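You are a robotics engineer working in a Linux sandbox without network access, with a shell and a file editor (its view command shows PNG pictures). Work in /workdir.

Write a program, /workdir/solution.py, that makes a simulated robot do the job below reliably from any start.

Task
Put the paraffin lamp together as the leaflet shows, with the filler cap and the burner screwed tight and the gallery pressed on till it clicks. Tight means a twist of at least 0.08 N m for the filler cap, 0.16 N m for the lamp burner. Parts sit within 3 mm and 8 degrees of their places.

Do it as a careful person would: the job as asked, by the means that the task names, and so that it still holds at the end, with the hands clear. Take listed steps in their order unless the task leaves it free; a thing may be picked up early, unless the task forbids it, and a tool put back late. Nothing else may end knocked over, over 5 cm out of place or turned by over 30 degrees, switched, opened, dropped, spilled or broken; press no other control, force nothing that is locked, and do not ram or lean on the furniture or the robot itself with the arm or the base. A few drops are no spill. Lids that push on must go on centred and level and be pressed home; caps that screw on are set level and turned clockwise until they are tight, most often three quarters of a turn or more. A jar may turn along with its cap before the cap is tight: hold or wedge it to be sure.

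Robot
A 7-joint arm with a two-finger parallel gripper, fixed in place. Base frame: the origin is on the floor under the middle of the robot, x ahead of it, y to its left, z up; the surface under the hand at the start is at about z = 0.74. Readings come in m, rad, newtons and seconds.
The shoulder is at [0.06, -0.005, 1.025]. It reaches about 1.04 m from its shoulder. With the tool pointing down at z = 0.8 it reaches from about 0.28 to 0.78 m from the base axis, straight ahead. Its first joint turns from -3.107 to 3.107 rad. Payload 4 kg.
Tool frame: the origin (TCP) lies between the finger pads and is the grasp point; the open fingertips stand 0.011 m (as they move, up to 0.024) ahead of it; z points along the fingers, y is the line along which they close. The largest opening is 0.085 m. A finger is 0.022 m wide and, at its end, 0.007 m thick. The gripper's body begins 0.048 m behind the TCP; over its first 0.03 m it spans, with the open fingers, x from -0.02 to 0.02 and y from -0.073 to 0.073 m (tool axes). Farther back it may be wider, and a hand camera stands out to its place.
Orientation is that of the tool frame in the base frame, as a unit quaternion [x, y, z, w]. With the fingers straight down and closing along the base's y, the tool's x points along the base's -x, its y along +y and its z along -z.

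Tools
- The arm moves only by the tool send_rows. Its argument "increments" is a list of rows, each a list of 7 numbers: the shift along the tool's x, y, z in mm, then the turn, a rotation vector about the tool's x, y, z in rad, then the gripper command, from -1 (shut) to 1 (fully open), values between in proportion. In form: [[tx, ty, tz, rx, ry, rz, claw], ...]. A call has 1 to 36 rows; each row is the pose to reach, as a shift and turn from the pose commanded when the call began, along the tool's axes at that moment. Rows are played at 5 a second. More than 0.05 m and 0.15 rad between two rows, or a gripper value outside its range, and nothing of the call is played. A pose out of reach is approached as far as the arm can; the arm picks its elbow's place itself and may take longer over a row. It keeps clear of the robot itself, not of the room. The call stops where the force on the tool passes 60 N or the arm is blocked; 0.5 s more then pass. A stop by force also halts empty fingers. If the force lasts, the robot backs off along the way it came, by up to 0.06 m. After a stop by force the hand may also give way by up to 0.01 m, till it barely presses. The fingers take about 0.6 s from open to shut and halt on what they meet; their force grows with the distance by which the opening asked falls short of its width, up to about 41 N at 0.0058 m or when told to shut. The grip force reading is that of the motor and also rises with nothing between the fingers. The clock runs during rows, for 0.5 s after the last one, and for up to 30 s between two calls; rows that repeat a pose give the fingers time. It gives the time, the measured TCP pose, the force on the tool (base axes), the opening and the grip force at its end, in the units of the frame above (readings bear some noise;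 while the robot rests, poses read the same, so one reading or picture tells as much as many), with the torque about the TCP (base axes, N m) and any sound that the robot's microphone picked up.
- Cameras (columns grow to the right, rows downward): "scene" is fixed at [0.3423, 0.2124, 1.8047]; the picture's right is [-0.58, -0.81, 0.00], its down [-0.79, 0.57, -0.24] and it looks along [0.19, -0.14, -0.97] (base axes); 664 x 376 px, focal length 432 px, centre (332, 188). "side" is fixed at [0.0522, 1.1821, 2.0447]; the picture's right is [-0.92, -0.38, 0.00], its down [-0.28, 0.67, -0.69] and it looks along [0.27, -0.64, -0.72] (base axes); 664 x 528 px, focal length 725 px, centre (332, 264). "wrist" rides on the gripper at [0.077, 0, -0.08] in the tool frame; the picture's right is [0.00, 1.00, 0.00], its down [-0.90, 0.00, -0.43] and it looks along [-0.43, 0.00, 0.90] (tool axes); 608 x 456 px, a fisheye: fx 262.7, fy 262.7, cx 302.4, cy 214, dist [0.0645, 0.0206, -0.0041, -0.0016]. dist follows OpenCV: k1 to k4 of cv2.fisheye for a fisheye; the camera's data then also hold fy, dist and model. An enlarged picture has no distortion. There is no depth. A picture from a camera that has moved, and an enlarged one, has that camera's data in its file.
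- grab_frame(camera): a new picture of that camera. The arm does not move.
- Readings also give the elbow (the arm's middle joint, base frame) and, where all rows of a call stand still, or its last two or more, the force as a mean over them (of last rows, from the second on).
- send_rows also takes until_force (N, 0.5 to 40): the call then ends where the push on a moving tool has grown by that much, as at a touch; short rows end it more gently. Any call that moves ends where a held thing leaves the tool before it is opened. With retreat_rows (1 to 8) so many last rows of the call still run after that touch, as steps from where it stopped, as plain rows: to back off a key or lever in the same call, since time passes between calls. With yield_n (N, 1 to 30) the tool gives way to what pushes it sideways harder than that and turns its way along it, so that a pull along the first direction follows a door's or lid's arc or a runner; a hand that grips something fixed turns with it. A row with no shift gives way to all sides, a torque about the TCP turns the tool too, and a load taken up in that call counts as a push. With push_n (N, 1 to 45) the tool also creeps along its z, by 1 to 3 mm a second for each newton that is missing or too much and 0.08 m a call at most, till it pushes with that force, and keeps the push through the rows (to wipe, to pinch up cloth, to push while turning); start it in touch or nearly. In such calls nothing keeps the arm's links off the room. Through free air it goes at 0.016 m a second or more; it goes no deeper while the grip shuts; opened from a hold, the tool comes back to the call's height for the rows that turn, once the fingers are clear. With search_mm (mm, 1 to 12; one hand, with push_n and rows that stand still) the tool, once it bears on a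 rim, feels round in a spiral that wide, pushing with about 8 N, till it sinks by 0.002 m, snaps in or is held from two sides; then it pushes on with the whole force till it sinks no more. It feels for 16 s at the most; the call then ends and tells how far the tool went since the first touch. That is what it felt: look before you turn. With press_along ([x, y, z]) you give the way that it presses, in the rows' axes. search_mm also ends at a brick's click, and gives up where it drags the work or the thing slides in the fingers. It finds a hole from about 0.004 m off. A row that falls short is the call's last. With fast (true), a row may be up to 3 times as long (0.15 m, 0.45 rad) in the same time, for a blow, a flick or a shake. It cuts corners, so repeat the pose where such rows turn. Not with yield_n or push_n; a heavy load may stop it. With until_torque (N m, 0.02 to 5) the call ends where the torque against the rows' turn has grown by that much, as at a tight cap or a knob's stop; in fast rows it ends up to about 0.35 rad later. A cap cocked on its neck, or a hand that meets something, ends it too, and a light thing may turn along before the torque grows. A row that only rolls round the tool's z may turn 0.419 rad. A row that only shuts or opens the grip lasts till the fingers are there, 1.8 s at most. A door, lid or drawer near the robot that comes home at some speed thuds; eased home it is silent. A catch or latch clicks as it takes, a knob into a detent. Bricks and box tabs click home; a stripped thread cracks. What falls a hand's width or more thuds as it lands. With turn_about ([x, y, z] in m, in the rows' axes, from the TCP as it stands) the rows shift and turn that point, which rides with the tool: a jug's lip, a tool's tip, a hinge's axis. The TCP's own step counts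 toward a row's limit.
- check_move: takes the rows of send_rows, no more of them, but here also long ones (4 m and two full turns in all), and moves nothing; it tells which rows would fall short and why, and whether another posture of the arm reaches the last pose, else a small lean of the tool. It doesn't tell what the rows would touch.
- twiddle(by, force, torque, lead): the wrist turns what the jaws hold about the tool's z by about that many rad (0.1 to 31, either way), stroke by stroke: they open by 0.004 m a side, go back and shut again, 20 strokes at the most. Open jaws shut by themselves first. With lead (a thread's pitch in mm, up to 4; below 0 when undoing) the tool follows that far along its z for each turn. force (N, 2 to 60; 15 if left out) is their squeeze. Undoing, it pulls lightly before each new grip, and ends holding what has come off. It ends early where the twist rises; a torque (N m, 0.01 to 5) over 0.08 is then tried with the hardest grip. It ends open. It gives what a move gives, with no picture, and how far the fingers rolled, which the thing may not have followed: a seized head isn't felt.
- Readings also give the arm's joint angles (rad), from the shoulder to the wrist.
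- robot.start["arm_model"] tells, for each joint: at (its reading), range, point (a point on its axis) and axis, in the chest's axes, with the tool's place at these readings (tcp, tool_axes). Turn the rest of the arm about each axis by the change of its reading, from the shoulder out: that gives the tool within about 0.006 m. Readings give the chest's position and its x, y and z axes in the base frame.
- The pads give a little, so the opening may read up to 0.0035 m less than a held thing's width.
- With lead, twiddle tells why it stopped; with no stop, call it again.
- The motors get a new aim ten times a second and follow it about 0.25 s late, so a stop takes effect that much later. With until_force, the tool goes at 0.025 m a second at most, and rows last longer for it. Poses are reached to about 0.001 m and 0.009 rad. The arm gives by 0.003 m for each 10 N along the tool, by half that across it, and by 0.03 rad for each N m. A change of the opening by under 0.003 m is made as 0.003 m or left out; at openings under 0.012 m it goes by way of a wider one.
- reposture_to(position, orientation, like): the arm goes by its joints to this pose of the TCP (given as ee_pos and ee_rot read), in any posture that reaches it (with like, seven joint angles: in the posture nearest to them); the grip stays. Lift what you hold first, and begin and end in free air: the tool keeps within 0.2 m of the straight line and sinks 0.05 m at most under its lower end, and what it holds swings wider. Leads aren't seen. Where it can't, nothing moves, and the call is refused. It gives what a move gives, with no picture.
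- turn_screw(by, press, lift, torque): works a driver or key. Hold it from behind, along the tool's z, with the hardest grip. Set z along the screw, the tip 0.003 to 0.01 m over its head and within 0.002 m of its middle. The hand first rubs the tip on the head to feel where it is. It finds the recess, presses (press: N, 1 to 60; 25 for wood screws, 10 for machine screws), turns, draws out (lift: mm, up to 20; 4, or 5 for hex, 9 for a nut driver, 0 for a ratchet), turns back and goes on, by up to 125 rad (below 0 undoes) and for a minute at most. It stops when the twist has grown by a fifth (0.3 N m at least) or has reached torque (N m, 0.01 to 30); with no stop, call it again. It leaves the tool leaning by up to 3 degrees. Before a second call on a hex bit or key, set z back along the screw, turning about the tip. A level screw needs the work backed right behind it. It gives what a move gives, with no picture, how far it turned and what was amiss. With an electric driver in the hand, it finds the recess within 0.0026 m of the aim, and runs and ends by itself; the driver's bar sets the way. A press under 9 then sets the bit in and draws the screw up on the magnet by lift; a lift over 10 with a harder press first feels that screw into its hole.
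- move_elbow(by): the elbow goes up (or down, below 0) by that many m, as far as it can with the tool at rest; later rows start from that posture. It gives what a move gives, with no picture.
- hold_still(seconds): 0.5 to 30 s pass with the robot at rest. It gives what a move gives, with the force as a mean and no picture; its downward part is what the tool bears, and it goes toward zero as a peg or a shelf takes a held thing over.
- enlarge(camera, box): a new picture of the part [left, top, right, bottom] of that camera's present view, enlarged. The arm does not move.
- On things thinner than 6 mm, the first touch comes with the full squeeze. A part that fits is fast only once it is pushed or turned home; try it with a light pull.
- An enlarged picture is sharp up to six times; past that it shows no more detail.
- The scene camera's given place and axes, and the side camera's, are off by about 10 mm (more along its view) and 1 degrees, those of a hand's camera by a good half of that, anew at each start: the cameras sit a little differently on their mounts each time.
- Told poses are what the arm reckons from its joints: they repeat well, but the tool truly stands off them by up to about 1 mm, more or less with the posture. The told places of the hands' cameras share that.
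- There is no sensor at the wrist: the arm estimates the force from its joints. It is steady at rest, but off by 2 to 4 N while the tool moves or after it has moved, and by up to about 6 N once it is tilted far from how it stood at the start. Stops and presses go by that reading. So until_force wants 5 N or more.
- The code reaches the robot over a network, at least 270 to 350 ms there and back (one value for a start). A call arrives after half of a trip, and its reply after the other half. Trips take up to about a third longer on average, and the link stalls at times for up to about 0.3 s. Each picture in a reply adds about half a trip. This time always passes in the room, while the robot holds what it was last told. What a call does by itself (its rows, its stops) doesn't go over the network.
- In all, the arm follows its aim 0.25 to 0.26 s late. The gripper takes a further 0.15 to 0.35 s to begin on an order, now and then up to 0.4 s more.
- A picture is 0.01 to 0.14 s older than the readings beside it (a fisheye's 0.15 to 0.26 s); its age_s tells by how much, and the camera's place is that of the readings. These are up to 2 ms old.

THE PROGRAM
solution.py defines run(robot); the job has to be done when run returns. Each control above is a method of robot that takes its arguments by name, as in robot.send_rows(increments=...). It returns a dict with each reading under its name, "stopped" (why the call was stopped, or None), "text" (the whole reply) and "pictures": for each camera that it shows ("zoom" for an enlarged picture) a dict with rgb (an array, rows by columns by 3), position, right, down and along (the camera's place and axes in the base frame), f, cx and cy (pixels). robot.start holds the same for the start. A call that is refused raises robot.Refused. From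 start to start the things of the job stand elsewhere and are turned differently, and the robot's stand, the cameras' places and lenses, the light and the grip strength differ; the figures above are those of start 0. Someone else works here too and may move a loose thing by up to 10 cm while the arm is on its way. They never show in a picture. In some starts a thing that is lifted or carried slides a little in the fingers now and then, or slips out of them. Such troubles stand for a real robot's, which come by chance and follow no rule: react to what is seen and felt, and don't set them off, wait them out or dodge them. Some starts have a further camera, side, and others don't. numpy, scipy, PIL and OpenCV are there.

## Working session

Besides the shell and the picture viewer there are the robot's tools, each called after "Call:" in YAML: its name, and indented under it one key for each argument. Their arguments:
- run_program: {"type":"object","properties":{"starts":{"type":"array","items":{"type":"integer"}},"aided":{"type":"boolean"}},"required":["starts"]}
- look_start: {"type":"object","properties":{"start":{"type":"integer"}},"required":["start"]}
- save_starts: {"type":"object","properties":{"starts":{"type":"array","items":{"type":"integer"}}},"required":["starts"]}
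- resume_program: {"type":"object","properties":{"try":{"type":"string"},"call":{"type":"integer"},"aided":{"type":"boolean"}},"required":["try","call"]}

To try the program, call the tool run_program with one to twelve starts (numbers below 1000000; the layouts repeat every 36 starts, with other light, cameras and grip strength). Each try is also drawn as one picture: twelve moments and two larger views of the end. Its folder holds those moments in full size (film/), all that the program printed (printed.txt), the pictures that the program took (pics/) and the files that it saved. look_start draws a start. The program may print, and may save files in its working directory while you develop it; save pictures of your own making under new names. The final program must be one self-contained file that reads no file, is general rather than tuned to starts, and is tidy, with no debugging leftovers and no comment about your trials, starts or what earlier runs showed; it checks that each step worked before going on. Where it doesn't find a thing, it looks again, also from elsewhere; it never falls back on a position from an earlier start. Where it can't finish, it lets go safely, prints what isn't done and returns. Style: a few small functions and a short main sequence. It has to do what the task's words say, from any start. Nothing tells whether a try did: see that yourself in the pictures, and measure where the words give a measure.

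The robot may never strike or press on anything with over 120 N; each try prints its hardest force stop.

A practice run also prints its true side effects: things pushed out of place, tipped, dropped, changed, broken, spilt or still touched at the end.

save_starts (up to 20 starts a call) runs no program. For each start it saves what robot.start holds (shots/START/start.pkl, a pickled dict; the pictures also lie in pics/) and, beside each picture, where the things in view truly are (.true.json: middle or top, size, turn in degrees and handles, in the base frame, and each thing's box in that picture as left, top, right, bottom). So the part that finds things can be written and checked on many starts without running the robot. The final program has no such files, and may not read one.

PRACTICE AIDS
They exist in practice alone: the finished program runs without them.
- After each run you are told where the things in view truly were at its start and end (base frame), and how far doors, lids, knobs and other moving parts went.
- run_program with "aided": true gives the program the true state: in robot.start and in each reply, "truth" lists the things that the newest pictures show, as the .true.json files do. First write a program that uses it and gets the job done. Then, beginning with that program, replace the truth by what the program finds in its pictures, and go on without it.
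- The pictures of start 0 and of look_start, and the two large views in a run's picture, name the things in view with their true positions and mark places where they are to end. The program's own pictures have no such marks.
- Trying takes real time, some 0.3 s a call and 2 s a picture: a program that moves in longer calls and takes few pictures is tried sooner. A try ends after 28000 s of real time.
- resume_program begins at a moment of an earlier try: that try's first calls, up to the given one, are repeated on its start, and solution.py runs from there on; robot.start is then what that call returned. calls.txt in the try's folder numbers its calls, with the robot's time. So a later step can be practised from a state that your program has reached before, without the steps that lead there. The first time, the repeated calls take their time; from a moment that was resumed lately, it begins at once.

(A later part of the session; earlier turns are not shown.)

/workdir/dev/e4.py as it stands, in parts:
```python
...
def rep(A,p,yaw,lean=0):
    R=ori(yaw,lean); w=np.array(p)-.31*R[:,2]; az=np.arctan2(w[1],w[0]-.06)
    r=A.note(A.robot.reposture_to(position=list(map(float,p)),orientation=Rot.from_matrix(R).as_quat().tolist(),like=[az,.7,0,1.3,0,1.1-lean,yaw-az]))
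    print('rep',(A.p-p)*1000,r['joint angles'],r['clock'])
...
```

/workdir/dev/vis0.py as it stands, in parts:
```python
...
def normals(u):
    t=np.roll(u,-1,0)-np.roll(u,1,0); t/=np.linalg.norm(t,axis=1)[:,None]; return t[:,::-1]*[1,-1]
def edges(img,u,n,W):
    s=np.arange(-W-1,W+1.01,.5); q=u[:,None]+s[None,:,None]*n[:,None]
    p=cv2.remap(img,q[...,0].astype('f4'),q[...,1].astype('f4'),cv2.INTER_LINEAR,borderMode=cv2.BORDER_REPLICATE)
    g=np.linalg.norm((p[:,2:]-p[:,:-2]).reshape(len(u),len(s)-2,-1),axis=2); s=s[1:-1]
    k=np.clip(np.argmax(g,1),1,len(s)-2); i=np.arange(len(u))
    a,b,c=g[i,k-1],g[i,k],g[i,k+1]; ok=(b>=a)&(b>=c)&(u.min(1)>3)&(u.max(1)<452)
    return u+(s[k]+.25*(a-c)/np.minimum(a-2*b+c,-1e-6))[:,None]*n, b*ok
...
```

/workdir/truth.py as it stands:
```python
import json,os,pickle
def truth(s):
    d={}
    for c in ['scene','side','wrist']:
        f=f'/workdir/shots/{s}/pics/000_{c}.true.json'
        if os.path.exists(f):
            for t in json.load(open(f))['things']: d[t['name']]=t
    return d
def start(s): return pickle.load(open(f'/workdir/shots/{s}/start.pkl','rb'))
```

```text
truly, at the start (base frame, m): green lamp fount middle [0.61, -0.16, 0.804], turned -90.0 degrees; wick sleeve middle [0.587, 0.044, 0.771], turned -90.0 degrees; flame spreader middle [0.667, 0.039, 0.765], turned -90.0 degrees; shade ring middle [0.604, -0.37, 0.749], turned -102.0 degrees; glass chimney middle [0.47, -0.554, 0.805], turned -75.0 degrees; white lamp shade middle [0.697, -0.486, 0.787], turned -102.0 degrees; smoke cap middle [0.747, 0.044, 0.759], turned -90.0 degrees; filler cap middle [0.572, 0.109, 0.751], turned 44.0 degrees; lamp burner middle [0.667, 0.16, 0.769], turned -90.0 degrees; chimney gallery middle [0.747, 0.159,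 0.754], turned 0.0 degrees; red lamp tray middle [0.65, -0.429, 0.745], turned -102.0 degrees
truly, at the end (base frame, m): green lamp fount middle [0.61, -0.16, 0.804], turned -90.0 degrees; wick sleeve middle [0.587, 0.044, 0.771], turned -90.0 degrees; flame spreader middle [0.667, 0.039, 0.765], turned -90.0 degrees; shade ring middle [0.604, -0.37, 0.749], turned -102.0 degrees; glass chimney middle [0.47, -0.554, 0.805], turned -75.0 degrees; white lamp shade middle [0.697, -0.486, 0.787], turned -102.0 degrees; smoke cap middle [0.747, 0.044, 0.759], turned -90.0 degrees; filler cap middle [0.572, 0.109, 0.751], turned 44.0 degrees; lamp burner middle [0.667, 0.16, 0.769], turned -90.0 degrees; chimney gallery middle [0.747, 0.159, 0.754], turned 0.0 degrees; blue lamp tray middle [0.667, 0.099, 0.752], turned -90.0 degrees; red lamp tray middle [0.65, -0.429, 0.745], turned -102.0 degrees; lamp leaflet middle [0.926, -0.098, 0.873], turned -91.0 degrees
go [ 0.4166 -0.2773  1.14  ] err mm [0.  0.2 0.3] rot [-0.004 -0.002 -0.   ] F [0.7, 2.6, -1.7] None []
rep [ 0.0923 -0.0431 -0.1   ] [-0.742, 0.204, -0.075, 1.342, 0.016, 1.428, -0.01] 9.3
go [ 0.4799 -0.3395  1.08  ] err mm [ 0.3107  0.0482 -0.4   ] rot [ 0.0026 -0.0009 -0.0014] F [0.2, 1.9, 1.0] None []
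[-0.717, 0.429, -0.059, 1.215, 0.026, 1.328, -0.019]
go [ 0.5691 -0.1801  1.08  ] err mm [-0.7875  0.183  -0.4   ] rot [-0.0086  0.0028 -0.0036] F [4.8, 2.1, -1.7] None []
[-0.456, 0.436, -0.199, 1.215, 0.106, 1.33, -0.077]
go [0.6  0.   1.08] err mm [-1.4  0.9  0.3] rot [ 0.0036 -0.0003  0.0043] F [2.8, 4.0, -0.8] None []
[-0.185, 0.443, -0.304, 1.215, 0.141, 1.332, -0.098]
go [0.5691 0.1801 1.08  ] err mm [ 0.2125 -1.283   0.1   ] rot [-0.0041 -0.0054  0.0024] F [1.4, 2.6, -1.2] None []
[0.084, 0.459, -0.435, 1.211, 0.22, 1.339, -0.152]
go [0.4799 0.3395 1.08  ] err mm [-0.2893  1.3518  0.8   ] rot [ 0.0013  0.0005 -0.0002] F [1.1, 2.8, -0.8] None []
[0.375, 0.478, -0.525, 1.201, 0.264, 1.353, -0.188]
go [ 0.61 -0.16  1.  ] err mm [-0.1 -1.2 -1.3] rot [0.0062 0.0011 0.0002] F [0.4, 2.9, -1.0] None []
[-0.374, 0.684, -0.176, 1.037, 0.106, 1.431, -0.063]
go [ 0.61 -0.16  0.93] err mm [-0.7 -0.2  0.1] rot [-0.0037  0.0025  0.    ] F [1.6, 3.4, -0.5] None []
[-0.386, 0.728, -0.195, 1.183, 0.134, 1.246, -0.087]
rep [-0.1 -0.1  0. ] [-0.297, 0.714, -0.021, 1.192, 0.016, 1.234, 2.087] 37.9
rep [0.2 0.3 0.4] [-0.264, 0.712, 0.042, 1.194, -0.03, 1.234, -2.075] 51.5
rep [0.  0.1 0.3] [-0.283, 0.712, 0.005, 1.194, -0.003, 1.234, 0.003] 59.1
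go [ 0.55   -0.0905  0.93  ] err mm [-0.8314 -0.2181  0.1   ] rot [-0.0025 -0.0037 -0.002 ] F [-0.1, 1.9, -0.6] None []
go [ 0.5221 -0.1865  0.93  ] err mm [ 0.5015 -0.0986 -0.6   ] rot [0.0065 0.0031 0.002 ] F [4.7, 1.9, -0.2] None []
go [ 0.562 -0.146  0.93 ] err mm [ 0.2098 -0.1665  0.4   ] rot [-0.0039 -0.003  -0.0002] F [1.7, 5.7, 0.0] None []
[-0.29, 0.339, -0.007, 2.18, -0.044, -0.08, 0.047]

start 33: the program ran to its end; ended at 63 s after 33 calls; force stops 0; side effects: none; picture: runs/008_start33/film.png
truly, at the start (base frame, m): green lamp fount middle [0.633, -0.033, 0.804], turned -176.0 degrees; wick sleeve middle [0.726, -0.268, 0.771], turned 84.0 degrees; flame spreader middle [0.647, -0.255, 0.765], turned 84.0 degrees; shade ring middle [0.7, 0.169, 0.749], turned 91.0 degrees; glass chimney middle [0.859, 0.332, 0.805], turned 176.0 degrees; white lamp shade middle [0.583, 0.261, 0.787], turned 91.0 degrees; smoke cap middle [0.567, -0.251, 0.759], turned 84.0 degrees; filler cap middle [0.714, -0.343, 0.751], turned -126.0 degrees; lamp burner middle [0.635, -0.374, 0.769], turned 84.0 degrees; chimney gallery middle [0.555, -0.366, 0.754], turned 174.0 degrees; lamp leaflet middle [0.386, -0.037, 0.873], turned 88.0 degrees
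truly, at the end (base frame, m): green lamp fount middle [0.633, -0.033, 0.804], turned -176.0 degrees; wick sleeve middle [0.726, -0.268, 0.771], turned 84.0 degrees; flame spreader middle [0.647, -0.255, 0.765], turned 84.0 degrees; shade ring middle [0.7, 0.169, 0.749], turned 91.0 degrees; glass chimney middle [0.859, 0.332, 0.805], turned 176.0 degrees; white lamp shade middle [0.583, 0.261, 0.787], turned 91.0 degrees; smoke cap middle [0.567, -0.251, 0.759], turned 84.0 degrees; filler cap middle [0.714, -0.343, 0.751], turned -126.0 degrees; lamp burner middle [0.635, -0.374, 0.769], turned 84.0 degrees; chimney gallery middle [0.555, -0.366, 0.754], turned 174.0 degrees; lamp leaflet middle [0.386, -0.037, 0.873], turned 88.0 degrees; red lamp tray middle [0.642, 0.216, 0.745], turned 91.0 degrees; blue lamp tray middle [0.641, -0.314, 0.752], turned 84.0 degrees
truly, parts that move: barrel pump handle turns from 0 (shut) to 40 (open) degrees: -0 at the start, -0 to -0 on the way, -0 at the end
go [ 0.3662 -0.2607  1.14  ] err mm [-0.5  0.3  0.2] rot [0. 0. 0.] F [1.6, -1.9, -1.3] None []
rep [-0.1077 -0.1431  0.2   ] [-0.761, 0.202, -0.099, 1.344, 0.023, 1.426, -0.016] 8.9
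go [ 0.4799 -0.3395  1.08  ] err mm [ 0.3107 -0.3518  0.    ] rot [0.0013 0.0019 0.001 ] F [0.3, -1.1, -1.0] None []
[-0.733, 0.433, -0.084, 1.21, 0.038, 1.333, -0.024]
go [ 0.5691 -0.1801  1.08  ] err mm [-0.3875  0.783  -0.8   ] rot [-0.0008  0.0015 -0.0029] F [0.1, -1.3, -0.7] None []
[-0.452, 0.435, -0.187, 1.215, 0.093, 1.328, -0.066]
go [0.6  0.   1.08] err mm [0.4 0.4 0.8] rot [-0.0043 -0.0003  0.0036] F [0.1, -0.1, 0.7] None []
[-0.19, 0.449, -0.321, 1.204, 0.161, 1.339, -0.11]
go [0.5691 0.1801 1.08  ] err mm [-0.1875 -0.183   0.4   ] rot [ 0.0018 -0.0002 -0.0053] F [1.3, -1.3, 1.5] None []
[0.094, 0.459, -0.415, 1.206, 0.204, 1.342, -0.15]
go [0.4799 0.3395 1.08  ] err mm [ 0.2107 -0.3482  1.7   ] rot [ 0.0006 -0.004   0.0014] F [0.1, -1.4, -2.8] None []
[0.365, 0.478, -0.543, 1.203, 0.276, 1.353, -0.192]
go [ 0.633 -0.033  1.   ] err mm [ 0.  -0.5 -2.4] rot [0.01   0.0017 0.0015] F [0.0, 0.2, -1.3] None []
[-0.197, 0.698, -0.286, 1.031, 0.175, 1.436, -0.105]
go [ 0.633 -0.033  0.93 ] err mm [ 0.5 -0.1  0.6] rot [-0.0041 -0.0019  0.002 ] F [-0.5, -1.3, 0.0] None []
[-0.199, 0.738, -0.272, 1.173, 0.185, 1.253, -0.119]
rep [-0.2 -0.3 -0.1] [-0.082, 0.721, -0.038, 1.182, 0.024, 1.243, 2.082] 35.3
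rep [ 0.1  0.1 -0.3] [-0.028, 0.716, 0.059, 1.19, -0.04, 1.234, -2.066] 48.8
rep [-0.1  0.7 -0.1] [-0.058, 0.717, 0.002, 1.185, -0.003, 1.239, 0.0] 56.2
go [0.559  0.0213 0.93  ] err mm [-0.6022 -1.1445  0.    ] rot [-0.0021 -0.0039 -0.    ] F [-0.1, -1.4, -1.3] None []
go [ 0.5533 -0.0785  0.93  ] err mm [ 0.5474  0.2901 -0.1   ] rot [0.0041 0.0039 0.    ] F [1.5, 0.3, -1.2] None []
go [ 0.5831 -0.0301  0.93  ] err mm [-0.0827  1.0252  0.    ] rot [-0.0021  0.0015 -0.0008] F [0.2, -1.1, -1.7] None []
[-0.061, 0.34, -0.003, 2.175, -0.038, -0.072, 0.04]

start 35: the program ran to its end; ended at 67 s after 33 calls; force stops 0; side effects: none; picture: runs/008_start35/film.png
truly, at the start (base frame, m): green lamp fount middle [0.69, -0.04, 0.804], turned 90.0 degrees; wick sleeve middle [0.73, -0.23, 0.771], turned 90.0 degrees; flame spreader middle [0.65, -0.225, 0.765], turned 90.0 degrees; shade ring middle [0.716, 0.184, 0.749], turned 91.0 degrees; glass chimney middle [0.804, 0.304, 0.805], turned -165.0 degrees; white lamp shade middle [0.598, 0.276, 0.787], turned 91.0 degrees; smoke cap middle [0.57, -0.23, 0.759], turned 90.0 degrees; filler cap middle [0.711, -0.305, 0.751], turned 41.0 degrees; lamp burner middle [0.65, -0.346, 0.769], turned 90.0 degrees; chimney gallery middle [0.57, -0.345, 0.754], turned 180.0 degrees; red lamp tray middle [0.657, 0.231, 0.745], turned 91.0 degrees; lamp leaflet middle [0.388, -0.09, 0.873], turned 85.0 degrees
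truly, at the end (base frame, m): green lamp fount middle [0.69, -0.04, 0.804], turned 90.0 degrees; wick sleeve middle [0.73, -0.23, 0.771], turned 90.0 degrees; flame spreader middle [0.65, -0.225, 0.765], turned 90.0 degrees; shade ring middle [0.716, 0.184, 0.749], turned 91.0 degrees; glass chimney middle [0.804, 0.304, 0.805], turned -165.0 degrees; white lamp shade middle [0.598, 0.276, 0.787], turned 91.0 degrees; smoke cap middle [0.57, -0.23, 0.759], turned 90.0 degrees; filler cap middle [0.711, -0.305, 0.751], turned 41.0 degrees; lamp burner middle [0.65, -0.346, 0.769], turned 90.0 degrees; chimney gallery middle [0.57, -0.345, 0.754], turned 180.0 degrees; lamp leaflet middle [0.388, -0.09, 0.873], turned 85.0 degrees; blue lamp tray middle [0.65, -0.285, 0.752], turned 90.0 degrees; red lamp tray middle [0.657, 0.231, 0.745], turned 91.0 degrees
truly, parts that move: barrel pump handle turns from 0 (shut) to 40 (open) degrees: -0 at the start, -0 to -0 on the way, -0 at the end
go [0.4691 0.273  1.14  ] err mm [-0.7  0.1  0.3] rot [ 0.002 -0.002  0.   ] F [-0.9, -0.9, 2.0] None []
rep [-0.0077 -0.2431  0.1   ] [-0.712, 0.204, -0.033, 1.34, 0.003, 1.433, 0.002] 9.3
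go [ 0.4799 -0.3395  1.08  ] err mm [ 0.3107 -0.4518  0.3   ] rot [-0.0024  0.003  -0.0019] F [-0.1, 0.1, 2.1] None []
[-0.726, 0.431, -0.075, 1.211, 0.04, 1.33, -0.028]
go [ 0.5691 -0.1801  1.08  ] err mm [-0.6875 -0.317   0.1   ] rot [-0.0054 -0.0018 -0.0032] F [-1.9, 0.0, -0.1] None []
[-0.45, 0.431, -0.182, 1.22, 0.089, 1.323, -0.063]
go [0.6  0.   1.08] err mm [-0.4  0.1  0.4] rot [ 0.0061 -0.0043 -0.0015] F [0.7, -1.1, 0.8] None []
[-0.202, 0.445, -0.33, 1.215, 0.154, 1.33, -0.11]
go [0.5691 0.1801 1.08  ] err mm [-0.3875  0.017   0.7   ] rot [-0.0025 -0.0031  0.0025] F [-1.3, 0.6, 2.4] None []
[0.093, 0.459, -0.421, 1.206, 0.211, 1.342, -0.147]
go [0.4799 0.3395 1.08  ] err mm [-0.0893 -0.0482  0.1   ] rot [-0.0072 -0.0004  0.003 ] F [-0.9, -0.9, 0.5] None []
[0.386, 0.478, -0.511, 1.199, 0.262, 1.356, -0.182]
go [ 0.69 -0.04  1.  ] err mm [-0.4  1.2 -3.1] rot [ 0.0081  0.0017 -0.0026] F [-2.9, -1.7, 1.4] None []
[-0.145, 0.867, -0.246, 0.695, 0.178, 1.595, -0.077]
go [ 0.69 -0.04  0.93] err mm [ 0.1 -0.4  0.1] rot [ 0.002  -0.0001  0.002 ] F [-1.9, 1.2, 0.6] None []
[-0.173, 0.892, -0.271, 0.866, 0.202, 1.407, -0.099]
rep [0.9 0.2 0.5] [-0.037, 0.874, 0.077, 0.869, -0.061, 1.403, 2.133] 38.9
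rep [0.5 0.4 0.1] [0.084, 0.881, 0.387, 0.894, -0.298, 1.41, -1.946] 52.2
rep [ 0.4 -0.1  0. ] [0.065, 0.881, 0.342, 0.885, -0.265, 1.414, 0.134] 59.9
go [0.6163 0.0148 0.93  ] err mm [-0.823  -0.0786 -0.3   ] rot [-0.0021 -0.0039 -0.    ] F [-0.8, 0.1, 1.9] None []
go [ 0.61  -0.085  0.93 ] err mm [ 1.4135 -0.0795 -0.1   ] rot [0.0041 0.0039 0.004 ] F [-1.5, -1.3, 0.8] None []
go [ 0.6401 -0.0368  0.93  ] err mm [-0.5005 -0.6682  0.4   ] rot [-0.0071 -0.0002  0.0012] F [-1.7, 0.5, 1.2] None []
[-0.049, 0.435, 0.021, 2.002, -0.503, 0.005, 0.506]
```

```bash
cd /workdir/dev && cat > vis1.py <<'E'
import numpy as np, cv2, pickle, time, sys
from scipy.spatial.transform import Rotation
from scipy.optimize import least_squares, minimize
sys.path.insert(0,'/workdir')
from truth import truth
np.set_printoptions(precision=2, suppress=True, linewidth=200)
def load(f): return pickle.load(open(f+'.pkl','rb'))
MM=1e-3; UP=np.array([0,0,1.])
def edge_field(rgb, blur=1.0):
    img = cv2.GaussianBlur(rgb.astype(np.float32), (0, 0), blur)
    gx, gy = cv2.Sobel(img, -1, 1, 0) / 8, cv2.Sobel(img, -1, 0, 1) / 8
    xx, yy, xy = (gx * gx).sum(2), (gy * gy).sum(2), (gx * gy).sum(2)
    return np.dstack([xx - yy, 2 * xy]) / (xx + yy + 1)[..., None] ** 0.75
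def sample(img, px):
    flat = px.reshape(-1, px.shape[-2], 2).astype(np.float32)
    return cv2.remap(img, flat, None, cv2.INTER_LINEAR).reshape(*px.shape[:-1], -1)
def circles(rims, n=64):
    a = np.linspace(0, 2 * np.pi, n, endpoint=False)
    return np.array([np.stack([r * np.cos(a), r * np.sin(a), z + 0 * a], 1) for r, z in rims]) * MM
class View:
    def __init__(s, pic, trim=np.zeros(6)):
        s.pic = pic; s.set(trim); s.edges = edge_field(pic['rgb'])
    def set(s,trim):
        pic=s.pic; told = np.array([pic['right'], pic['down'], pic['along']])
        s.eye = pic['position'] + trim[:3] @ told; s.axes = Rotation.from_rotvec(trim[3:]).as_matrix() @ told
    def pixels(s, P):
        d = (P - s.eye) @ s.axes.T; pic = s.pic
        if 'dist' in pic:
            r = np.hypot(d[..., 0], d[..., 1]) + 1e-9; t = np.arctan2(r, d[..., 2])
            k = t * np.polyval([*pic['dist'][::-1], 1], t * t) / r
        else: k = 1 / np.maximum(d[..., 2], 1e-3)
        return d[..., :2] * k[..., None] * pic['f'] + [pic['cx'], pic['cy']]
    def support(s, rings):
        px = s.pixels(rings); t = np.roll(px, 1, -2) - np.roll(px, -1, -2); e = sample(s.edges, px)
        a, b = t[..., 0], t[..., 1]
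        return ((e[..., 0] * (b * b - a * a) - e[..., 1] * 2 * a * b) / (a * a + b * b + 1e-9)).mean((-1, -2))
    def rim_map(s, rims, grid, cell):
        total = 0
        for r, z in rims:
            plan = sample(s.pic['rgb'], s.pixels(grid + UP * z * MM))
            e = edge_field(plan, 0.7)
            n = int(r * MM / cell) + 2; y, x = np.mgrid[-n:n + 1, -n:n + 1]
            w = np.maximum(0, 1 - abs(np.hypot(x, y) - r * MM / cell)); w /= w.sum(); a = 2 * np.arctan2(y, x)
            total = total + cv2.filter2D(e[..., 0], -1, w * np.cos(a)) + cv2.filter2D(e[..., 1], -1, w * np.sin(a))
        return total / len(rims)
def plane(c, hx, hy, cell):
    x, y = np.meshgrid(np.arange(-hx, hx, cell), np.arange(-hy, hy, cell)); return np.dstack([x, y, 0 * x]) + c
def peak(m, grid): return grid[np.unravel_index(np.argmax(m), m.shape)]
def polish(f, x, step):
    r = minimize(lambda p: -f(p), x, method='Nelder-Mead', options=dict(initial_simplex=np.vstack([x, x + np.diag(step)]), xatol=2e-5, fatol=1e-3))
    return r.x, -r.fun
FOUNT=[(61,76),(13.35,88.3),(15.65,88.3),(16.65,87.4),(3.9,129),(5.8,129),(6.9,127.8)]
E
cat > cal1.py <<'E'
from vis1 import *
def fit1(v,guess,half,zs):
    best=[]
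    for dz in zs:
        ray=(guess+UP*.09-v.eye); c=guess+ray*dz/ray[2]
        g=plane(c,.066+half,.066+half,.0005); m=v.rim_map(FOUNT[:1],g,.0005)*2+v.rim_map(FOUNT[1:],g,.0005)*3
        m[np.linalg.norm(g-c,axis=2)>half]=0; best.append((m.max(),peak(m,g)))
    p=max(best,key=lambda b:b[0])[1]; R=circles(FOUNT[:1]*2+FOUNT,96)
    return polish(lambda p:v.support(R+p),p,[3e-4,3e-4,1e-3])
out={}
for s in [0,3,6,11,15,17,19,22,27,31,33,35]:
    t0=time.time(); V=[View(load(f'/workdir/runs/008_start{s}/c{k}')['pic']) for k in range(8)]
    F0=np.array(truth(s)['green lamp fount']['centre']); F0[2]=.74
    fits=[fit1(v,F0,.02,np.arange(-.012,.0121,.003)) for v in V]
    seen=np.array([v.axes@(p+UP*.09-v.eye) for v,(p,_) in zip(V,fits)])
    def res(x):
        r=[]
        for v,c in zip(V,seen): v.set(x[:6]); r.append(v.eye+c@v.axes-UP*.09-x[6:])
        return np.r_[np.ravel(r)/.0003,x[:3]/.006,x[3:6]/.012]
    x=least_squares(res,np.r_[np.zeros(6),F0],x_scale=.01).x; res(x)
    for it in range(2):
        R=circles(FOUNT[:1]*2+FOUNT,96)
        fits=[polish(lambda p:v.support(R+p),v.eye+c@v.axes-UP*.09,[3e-4,3e-4,1e-3]) for v,c in zip(V,seen)]
        seen=np.array([v.axes@(p+UP*.09-v.eye) for v,(p,_) in zip(V,fits)])
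        x=least_squares(res,x,x_scale=.01).x; r=res(x)[:24].reshape(8,3)*.3
    print(s,'trim',x[:6]*1000,'F-truth',(x[6:]-F0)*1000,'rms',r.std(0),'max',abs(r).max(0),'sc',np.array([f[1] for f in fits]).round(1),round(time.time()-t0,1))
    if s in(0,6): print(r.T)
    out[s]=x
pickle.dump(out,open('trims.pkl','wb'))
E
python3 cal1.py
```

```text
0 trim [-2.19 -1.76  9.49  0.93 11.07 -7.15] F-truth [-1.99  0.55  0.7 ] rms [0.29 0.2  0.36] max [0.56 0.37 0.83] sc [6.3 6.4 6.2 6.6 6.2 6.3 6.6 7.1] 22.3
[[ 0.37  0.25  0.12  0.07  0.19 -0.56 -0.32 -0.13]
 [ 0.23 -0.12  0.06 -0.06 -0.04  0.33 -0.37 -0.03]
 [ 0.83 -0.07 -0.27 -0.26 -0.26  0.01 -0.25  0.27]]
3 trim [-1.14  3.57 -4.63 -1.52 -9.11 -2.01] F-truth [-1.36 -1.62  0.77] rms [0.4  0.25 0.47] max [0.69 0.51 1.17] sc [5.9 5.7 6.2 5.4 5.8 6.2 5.8 6.4] 22.8
6 trim [ -3.34   1.93   5.82  -1.8   -0.22 -11.73] F-truth [ 2.24 -0.53  1.46] rms [0.29 0.16 0.2 ] max [0.63 0.26 0.4 ] sc [6.8 6.6 7.  6.1 6.5 6.9 6.6 7.4] 21.3
[[ 0.35  0.17  0.   -0.    0.3  -0.13 -0.63 -0.07]
 [-0.19  0.12  0.    0.    0.13 -0.09 -0.23  0.26]
 [ 0.4  -0.01 -0.12  0.08 -0.08 -0.35  0.06  0.01]]
11 trim [-0.06  3.59  1.61 -3.12  2.81  1.88] F-truth [ 1.67 -1.03  0.99] rms [0.29 0.16 0.41] max [0.57 0.35 0.97] sc [6.  5.8 5.7 6.4 5.7 6.3 6.3 6.5] 21.9
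15 trim [ 2.65 -3.6   0.96  1.87 -3.58 -0.1 ] F-truth [-3.32 -1.25  0.27] rms [0.31 0.14 0.32] max [0.53 0.23 0.75] sc [6.4 6.  6.5 5.9 5.6 6.5 6.1 7. ] 19.7
17 trim [ 1.45 -2.2   3.76 -1.6  -1.36 10.29] F-truth [0.43 0.72 0.46] rms [0.27 0.27 0.47] max [0.48 0.5  1.09] sc [6.3 6.  5.3 6.4 6.  6.2 6.3 7.2] 16.7
19 trim [-1.86  2.35  0.27 -1.92  1.82 -3.93] F-truth [ 0.02 -1.39  1.46] rms [0.52 0.3  0.61] max [1.01 0.54 1.32] sc [6.4 6.2 5.7 6.5 6.2 6.2 6.8 7. ] 19.9
22 trim [ 0.29 -3.99  7.24 -7.4  -5.95 10.07] F-truth [ 0.57 -0.58  0.96] rms [0.3  0.23 0.45] max [0.54 0.38 1.1 ] sc [6.2 5.7 6.2 5.7 5.4 6.3 5.8 6.8] 23.7
27 trim [-1.59  2.66 -6.9  -2.85  9.27 -6.58] F-truth [-0.93  1.27  0.5 ] rms [0.38 0.14 0.24] max [0.57 0.23 0.49] sc [6.5 6.3 6.1 6.7 6.5 6.5 7.  7.2] 16.4
31 trim [-0.42  5.51 -9.11 -1.52 -3.46  0.28] F-truth [-0.59 -1.53  0.62] rms [0.22 0.21 0.33] max [0.38 0.34 0.71] sc [6.6 6.3 5.9 6.7 6.3 6.4 6.8 7. ] 16.2
33 trim [ 3.03  2.45 -3.9   0.11  0.99 -8.29] F-truth [-0.66 -0.41  0.91] rms [0.44 0.38 0.48] max [0.75 0.65 1.14] sc [5.9 5.8 6.  5.7 5.4 6.2 5.6 6.4] 15.1
35 trim [-1.56 -1.62 -5.13 -8.76  8.5  -4.48] F-truth [-2.66 -1.21  0.27] rms [0.37 0.51 0.49] max [0.7  1.06 1.06] sc [5.9 5.8 6.6 5.4 5.6 6.5 5.9 7.1] 15.2
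```

```bash
cd /workdir/dev && cat > cal2.py <<'E'
from vis1 import *
import vis0
T=pickle.load(open('trims.pkl','rb'))
RIM=np.array(FOUNT,float); obs={}
# free fit of each view, then edge points
for s,x in T.items():
    for k in range(8):
        v=View(load(f'/workdir/runs/008_start{s}/c{k}')['pic'],x[:6]); R=circles(FOUNT[:1]*2+FOUNT,96)
        p,_=polish(lambda p:v.support(R+p),x[6:],[3e-4,3e-4,1e-3])
        im=cv2.GaussianBlur(v.pic['rgb'].astype('f4'),(0,0),.7); E=[]
        for i,ring in enumerate(circles(FOUNT,96)):
            u=v.pixels(ring+p); n=vis0.normals(u); e,w=vis0.edges(im,u,n,3 if i==0 else 1.5); E.append((e,n,w>10))
        v.edges=None; v.pic=dict(v.pic,rgb=None); obs[s,k]=(v,E,p)
pickle.dump(obs,open('obs.pkl','wb'))
E
python3 cal2.py; cat > cal3.py <<'E'
from vis1 import *
T=pickle.load(open('trims.pkl','rb')); obs=pickle.load(open('obs.pkl','rb'))
for s in list(T)[:12]:
    f0={k:obs[s,k][0].pic['f'] for k in range(8)}
    def res(x):
        r=[]; rings=circles(x[9:23].reshape(7,2)*1000,96); d=x[23:47].reshape(8,3)
        for k in range(8):
            v,E,p=obs[s,k]; v.set(x[:6]); v.pic['f']=f0[k]*(1+x[47]); U=v.pixels(rings+x[6:9]+d[k])
            for i,(u,(e,n,ok)) in enumerate(zip(U,E)):
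                q=((u-e)*n).sum(1)[ok]; r.append(np.sign(q)*np.sqrt(np.log1p((q/.5)**2))*.3)
        return np.r_[np.concatenate(r),d.ravel()/.00015,x[:3]/.006,x[3:6]/.012,(x[18]-.129)*1e5,x[47]*FW]
    FW=float(sys.argv[1])
    x0=np.r_[T[s],np.ravel(FOUNT)/1000,np.ravel([obs[s,k][2]-T[s][6:] for k in range(8)]),0]
    x=least_squares(res,x0,x_scale=.001,max_nfev=25).x
    F0=np.array(truth(s)['green lamp fount']['centre']); F0[2]=.74
    print(s,'F',(x[6:9]-F0)*1000,'rims',x[9:23]*1000,'d',x[23:47].reshape(8,3).std(0)*1000,'f%',round(x[47]*100,2))
E
python3 cal3.py 1e5 > /tmp/a.txt & python3 cal3.py 50 > /tmp/b.txt; wait; cat /tmp/a.txt /tmp/b.txt
```

```text
0 F [-1.84  0.54  0.36] rims [ 61.44  75.59  13.42  87.78  15.85  87.81  16.78  86.91   3.91 129.     5.85 128.92   6.98 127.68] d [0.02 0.06 0.04] f% 0.0
3 F [-1.28 -1.55  0.66] rims [ 61.6   74.93  13.42  87.48  15.86  87.47  16.81  86.9    3.84 129.     5.88 128.78   6.95 127.71] d [0.11 0.16 0.04] f% 0.0
6 F [ 2.29 -0.49  1.34] rims [ 61.23  75.81  13.41  88.    15.78  87.99  16.75  86.99   3.94 129.     5.81 128.98   6.98 127.73] d [0.16 0.13 0.03] f% 0.0
11 F [ 1.7  -1.11  0.74] rims [ 61.26  75.81  13.42  87.98  15.79  87.99  16.76  87.04   3.93 129.     5.82 128.97   6.98 127.73] d [0.04 0.09 0.02] f% 0.0
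15 F [-3.22 -1.24  0.21] rims [ 61.32  75.54  13.4   87.79  15.81  87.8   16.76  86.94   3.91 129.     5.83 128.92   6.96 127.67] d [0.11 0.17 0.06] f% 0.0
17 F [0.59 0.76 0.19] rims [ 61.42  75.27  13.42  87.75  15.85  87.76  16.78  86.92   3.91 129.     5.85 128.9    6.97 127.68] d [0.07 0.1  0.04] f% 0.0
19 F [-0.   -1.47  1.36] rims [ 61.27  75.84  13.4   87.97  15.79  87.97  16.75  87.04   3.93 129.     5.81 128.96   6.97 127.69] d [0.16 0.24 0.06] f% 0.0
22 F [ 0.63 -0.55  0.92] rims [ 61.47  75.31  13.4   87.63  15.84  87.63  16.77  86.91   3.88 129.     5.86 128.87   6.94 127.6 ] d [0.07 0.08 0.06] f% 0.0
27 F [-0.86  1.19  0.35] rims [ 61.27  75.75  13.4   87.93  15.79  87.94  16.74  87.01   3.92 129.     5.82 128.95   6.97 127.7 ] d [0.17 0.19 0.06] f% -0.0
31 F [-0.52 -1.57  0.5 ] rims [ 61.17  75.57  13.39  88.01  15.78  88.02  16.73  87.11   3.92 129.     5.81 128.96   6.96 127.73] d [0.08 0.17 0.05] f% 0.0
33 F [-0.56 -0.34  0.74] rims [ 61.65  74.9   13.41  87.44  15.87  87.49  16.8   86.86   3.84 129.     5.89 128.8    6.94 127.64] d [0.06 0.22 0.05] f% 0.0
35 F [-2.58 -1.14  0.25] rims [ 61.39  75.34  13.4   87.7   15.81  87.7   16.75  86.81   3.9  129.     5.84 128.92   6.94 127.61] d [0.15 0.43 0.08] f% 0.0
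0 F [-1.84  0.54  0.37] rims [ 61.44  75.58  13.41  87.78  15.85  87.81  16.78  86.91   3.91 129.     5.85 128.92   6.98 127.68] d [0.02 0.06 0.04] f% 0.04
3 F [-1.28 -1.55  0.67] rims [ 61.57  74.9   13.41  87.47  15.85  87.47  16.8   86.9    3.84 129.     5.88 128.78   6.95 127.72] d [0.11 0.16 0.04] f% 0.19
6 F [ 2.29 -0.49  1.36] rims [ 61.2   75.78  13.4   87.99  15.78  87.99  16.74  86.99   3.94 129.     5.81 128.98   6.97 127.73] d [0.16 0.13 0.03] f% 0.15
11 F [ 1.7  -1.1   0.76] rims [ 61.23  75.77  13.41  87.97  15.79  87.98  16.75  87.04   3.93 129.     5.82 128.97   6.98 127.73] d [0.04 0.09 0.02] f% 0.18
15 F [-3.22 -1.24  0.22] rims [ 61.31  75.53  13.4   87.79  15.8   87.8   16.75  86.94   3.91 129.     5.83 128.92   6.96 127.67] d [0.11 0.17 0.06] f% 0.09
17 F [0.6  0.76 0.23] rims [ 61.38  75.21  13.41  87.73  15.84  87.74  16.77  86.91   3.9  129.     5.85 128.9    6.97 127.68] d [0.07 0.1  0.03] f% 0.31
19 F [-0.   -1.47  1.39] rims [ 61.22  75.78  13.39  87.96  15.77  87.96  16.73  87.03   3.93 129.     5.81 128.96   6.96 127.69] d [0.16 0.23 0.07] f% 0.32
22 F [ 0.63 -0.55  0.95] rims [ 61.43  75.28  13.39  87.62  15.83  87.62  16.76  86.91   3.88 129.     5.86 128.87   6.94 127.6 ] d [0.07 0.08 0.06] f% 0.21
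27 F [-0.86  1.19  0.35] rims [ 61.27  75.76  13.4   87.94  15.79  87.94  16.75  87.01   3.92 129.     5.82 128.95   6.97 127.7 ] d [0.17 0.19 0.06] f% -0.03
31 F [-0.52 -1.57  0.52] rims [ 61.14  75.52  13.39  88.    15.77  88.01  16.72  87.11   3.92 129.     5.81 128.96   6.96 127.73] d [0.08 0.17 0.05] f% 0.22
33 F [-0.56 -0.34  0.76] rims [ 61.62  74.87  13.41  87.44  15.87  87.49  16.79  86.86   3.83 129.     5.89 128.8    6.94 127.64] d [0.06 0.22 0.05] f% 0.16
35 F [-2.58 -1.14  0.26] rims [ 61.37  75.32  13.4   87.69  15.81  87.7   16.75  86.81   3.9  129.     5.83 128.92   6.94 127.61] d [0.15 0.43 0.08] f% 0.08
```

```bash
cd /workdir && ls && ls dev runs && cat dev/base0.py && cat dev/e4.py
```

```text
dev
mont.py
pics
runs
shots
solution.py
start0
truth.py
v
dev:
base0.py
cal0.py
cal1.py
cal2.py
cal3.py
e1.py
e2.py
e3.py
e4.py
kin.py
m2.npy
obs.pkl
prof.py
prof2.py
rz.py
trims.pkl
vis0.py
vis1.py

runs:
003_start7
004_start2
005_start2
006_start2
007_start2
008_start0
008_start11
008_start15
008_start17
008_start19
008_start22
008_start27
008_start3
008_start31
008_start33
008_start35
008_start6
import numpy as np, cv2, pickle
from scipy.spatial.transform import Rotation as Rot
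np.set_printoptions(precision=4, suppress=True, linewidth=200)
DOWN = np.diag([1.,-1.,-1.])
def Rz(a): return Rot.from_rotvec([0,0,a]).as_matrix()
def Ry(a): return Rot.from_rotvec([0,a,0]).as_matrix()
def ori(yaw,lean=0.): return Rz(yaw)@Ry(-lean)@DOWN
class Arm:
    def __init__(s,robot):
        s.robot=robot; s.claw=1.; s.note(robot.start); s.log=[]
    def note(s,r):
        if 'ee_pos' in r:
            s.r=r; s.p=np.array(r['ee_pos']); s.R=Rot.from_quat(r['ee_rot']).as_matrix()
        return r
    def rows(s,p,R,step=0.04,turn=0.13):
        d=s.R.T@(np.array(p)-s.p); w=Rot.from_matrix(s.R.T@R).as_rotvec()
        n=int(max(1,np.ceil(np.linalg.norm(d)/step),np.ceil(np.linalg.norm(w)/turn)))
        return [[*map(float,d*1000*k/n),*map(float,w*k/n),s.claw] for k in range(1,n+1)]
    def go(s,p,R=None,step=0.04,**kw):
        R=s.R if R is None else R
        rows=s.rows(p,R,step)
        while len(rows)>36:
            s.note(s.robot.send_rows(increments=rows[:36],**kw)); rows=s.rows(p,R,step)
        r=s.note(s.robot.send_rows(increments=rows,**kw))
        print('go',np.array(p),'err mm',(s.p-p)*1000,'rot',Rot.from_matrix(s.R@R.T).as_rotvec(),'F',r['ft_force'],r['stopped'],list(r.get('pictures',{})))
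        return r
    def grip(s,c):
        s.claw=c
        r=s.note(s.robot.send_rows(increments=[[0,0,0,0,0,0,c]]))
        print('grip',c,r['grip_width'],r['finger_force'],r['ft_force'],r['moment'])
        return r
    def snap(s,name,box=None,cam='wrist'):
        r=s.robot.enlarge(camera=cam,box=box) if box is not None else s.robot.grab_frame(camera=cam)
        pic=r['pictures']['zoom' if box is not None else cam]
        pickle.dump(dict(pic=pic,p=s.p,R=s.R,truth=r.get('truth'),q=s.r['joint angles'],w=s.r['grip_width']),open(name+'.pkl','wb'))
        cv2.imwrite(name+'.png',pic['rgb'][...,::-1])
        return pic
def fish(pic,P):
    d=np.array(P)-pic['position']; x,y,z=d@pic['right'],d@pic['down'],d@pic['along']
    r=np.hypot(x,y); t=np.arctan2(r,z); k=pic['dist']
    td=t*(1+k[0]*t**2+k[1]*t**4+k[2]*t**6+k[3]*t**8)
    return np.array([pic['cx']+pic['f']*td*x/r,pic['cy']+pic['fy']*td*y/r])

def pin(pic,P):
    d=np.array(P)-pic['position']; x,y,z=d@pic['right'],d@pic['down'],d@pic['along']
    return np.array([pic['cx']+pic['f']*x/z,pic['cy']+pic['f']*y/z])
def tip(w): return 0.011+np.sqrt(0.0568**2-(0.03706-(0.085-w)/2)**2)-0.04303
def claw(w): return float(np.clip(w/0.085*2-1,-1,1))
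def flip(A):
    q7=A.r['joint angles'][6]; n=int(np.ceil(abs(q7)/0.4))
    r=A.note(A.robot.send_rows(increments=[[0,0,0,0,0,q7*k/n,1] for k in range(1,n+1)]))
    print('flip',q7,r['joint angles'])
def fine(A,p,R,n=3,tol=0.0004):
    for i in range(n):
        A.go(p,R)
        if np.linalg.norm(A.p-p)<tol: break
def wz(A,name,c,size):
    pic=A.snap(name+'_w'); u=fish(pic,c); h=size/2/np.linalg.norm(c-pic['position'])*262+12
    return A.snap(name+"_z",[float(max(0,u[0]-h)),float(max(0,u[1]-h)),float(min(608,u[0]+h)),float(min(456,u[1]+h))])
def things(r):
    tr=r['truth']; return {t['name']:t for t in (tr['things'] if isinstance(tr,dict) else tr)}
def rep(A,p,yaw,lean=0):
    R=ori(yaw,lean); w=np.array(p)-.31*R[:,2]; az=np.arctan2(w[1],w[0]-.06)
    r=A.note(A.robot.reposture_to(position=list(map(float,p)),orientation=Rot.from_matrix(R).as_quat().tolist(),like=[az,.7,0,1.3,0,1.1-lean,yaw-az]))
    print('rep',(A.p-p)*1000,r['joint angles'],r['clock'])
def zz(A,name,c,size,mount):
    pic=dict(mount[2],position=A.p+A.R@mount[0],**dict(zip(['right','down','along'],(A.R@mount[1]).T)))
    u=fish(pic,c); h=size/2/np.linalg.norm(c-pic['position'])*262+12
    return A.snap(name,[float(max(0,u[0]-h)),float(max(0,u[1]-h)),float(min(608,u[0]+h)),float(min(456,u[1]+h))])
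def run(robot):
    A=Arm(robot); T=things(robot.start); w=robot.start['pictures']['wrist']
    mount=(A.R.T@(w['position']-A.p),A.R.T@np.array([w['right'],w['down'],w['along']]).T,w)
    A.go([*A.p[:2],1.14])
    for k,az in enumerate([-.68,-.34,0,.34,.68]):
        p=[.06+.54*np.cos(az),.54*np.sin(az),1.08]
        if k==0: rep(A,[.06+.45*np.cos(az),.45*np.sin(az),1.14],az,.17)
        A.go(p,ori(az,.17)); print(A.r['joint angles'])
        A.snap(f's{k}'); A.snap(f'sz{k}',[160,15,440,295])
    c=np.array(T['green lamp fount']['centre']); c[2]=.83; yaw=np.arctan2(c[1],c[0]-.06); e=np.array([np.cos(yaw),np.sin(yaw),0]); t=np.cross([0,0,1],e)
    A.go([*c[:2],1.0],ori(yaw)); print(A.r['joint angles']); zz(A,'c0',c,.15,mount)
    top=np.array([*c[:2],.93])
    A.go(top); zz(A,'c1',c,.15,mount); print(A.r['joint angles'])
    rep(A,top,yaw+2.1); zz(A,'c2',c,.15,mount)
    rep(A,top,yaw-2.1); zz(A,'c3',c,.15,mount)
    rep(A,top,yaw); zz(A,'c4',c,.15,mount)
    A.go(top-.077*e+.05*t); zz(A,'c5',c,.15,mount)
    A.go(top-.077*e-.05*t); zz(A,'c6',c,.15,mount)
    A.go(top-.05*e,ori(yaw,.7)); zz(A,'c7',c,.15,mount); print(A.r['joint angles'])
```

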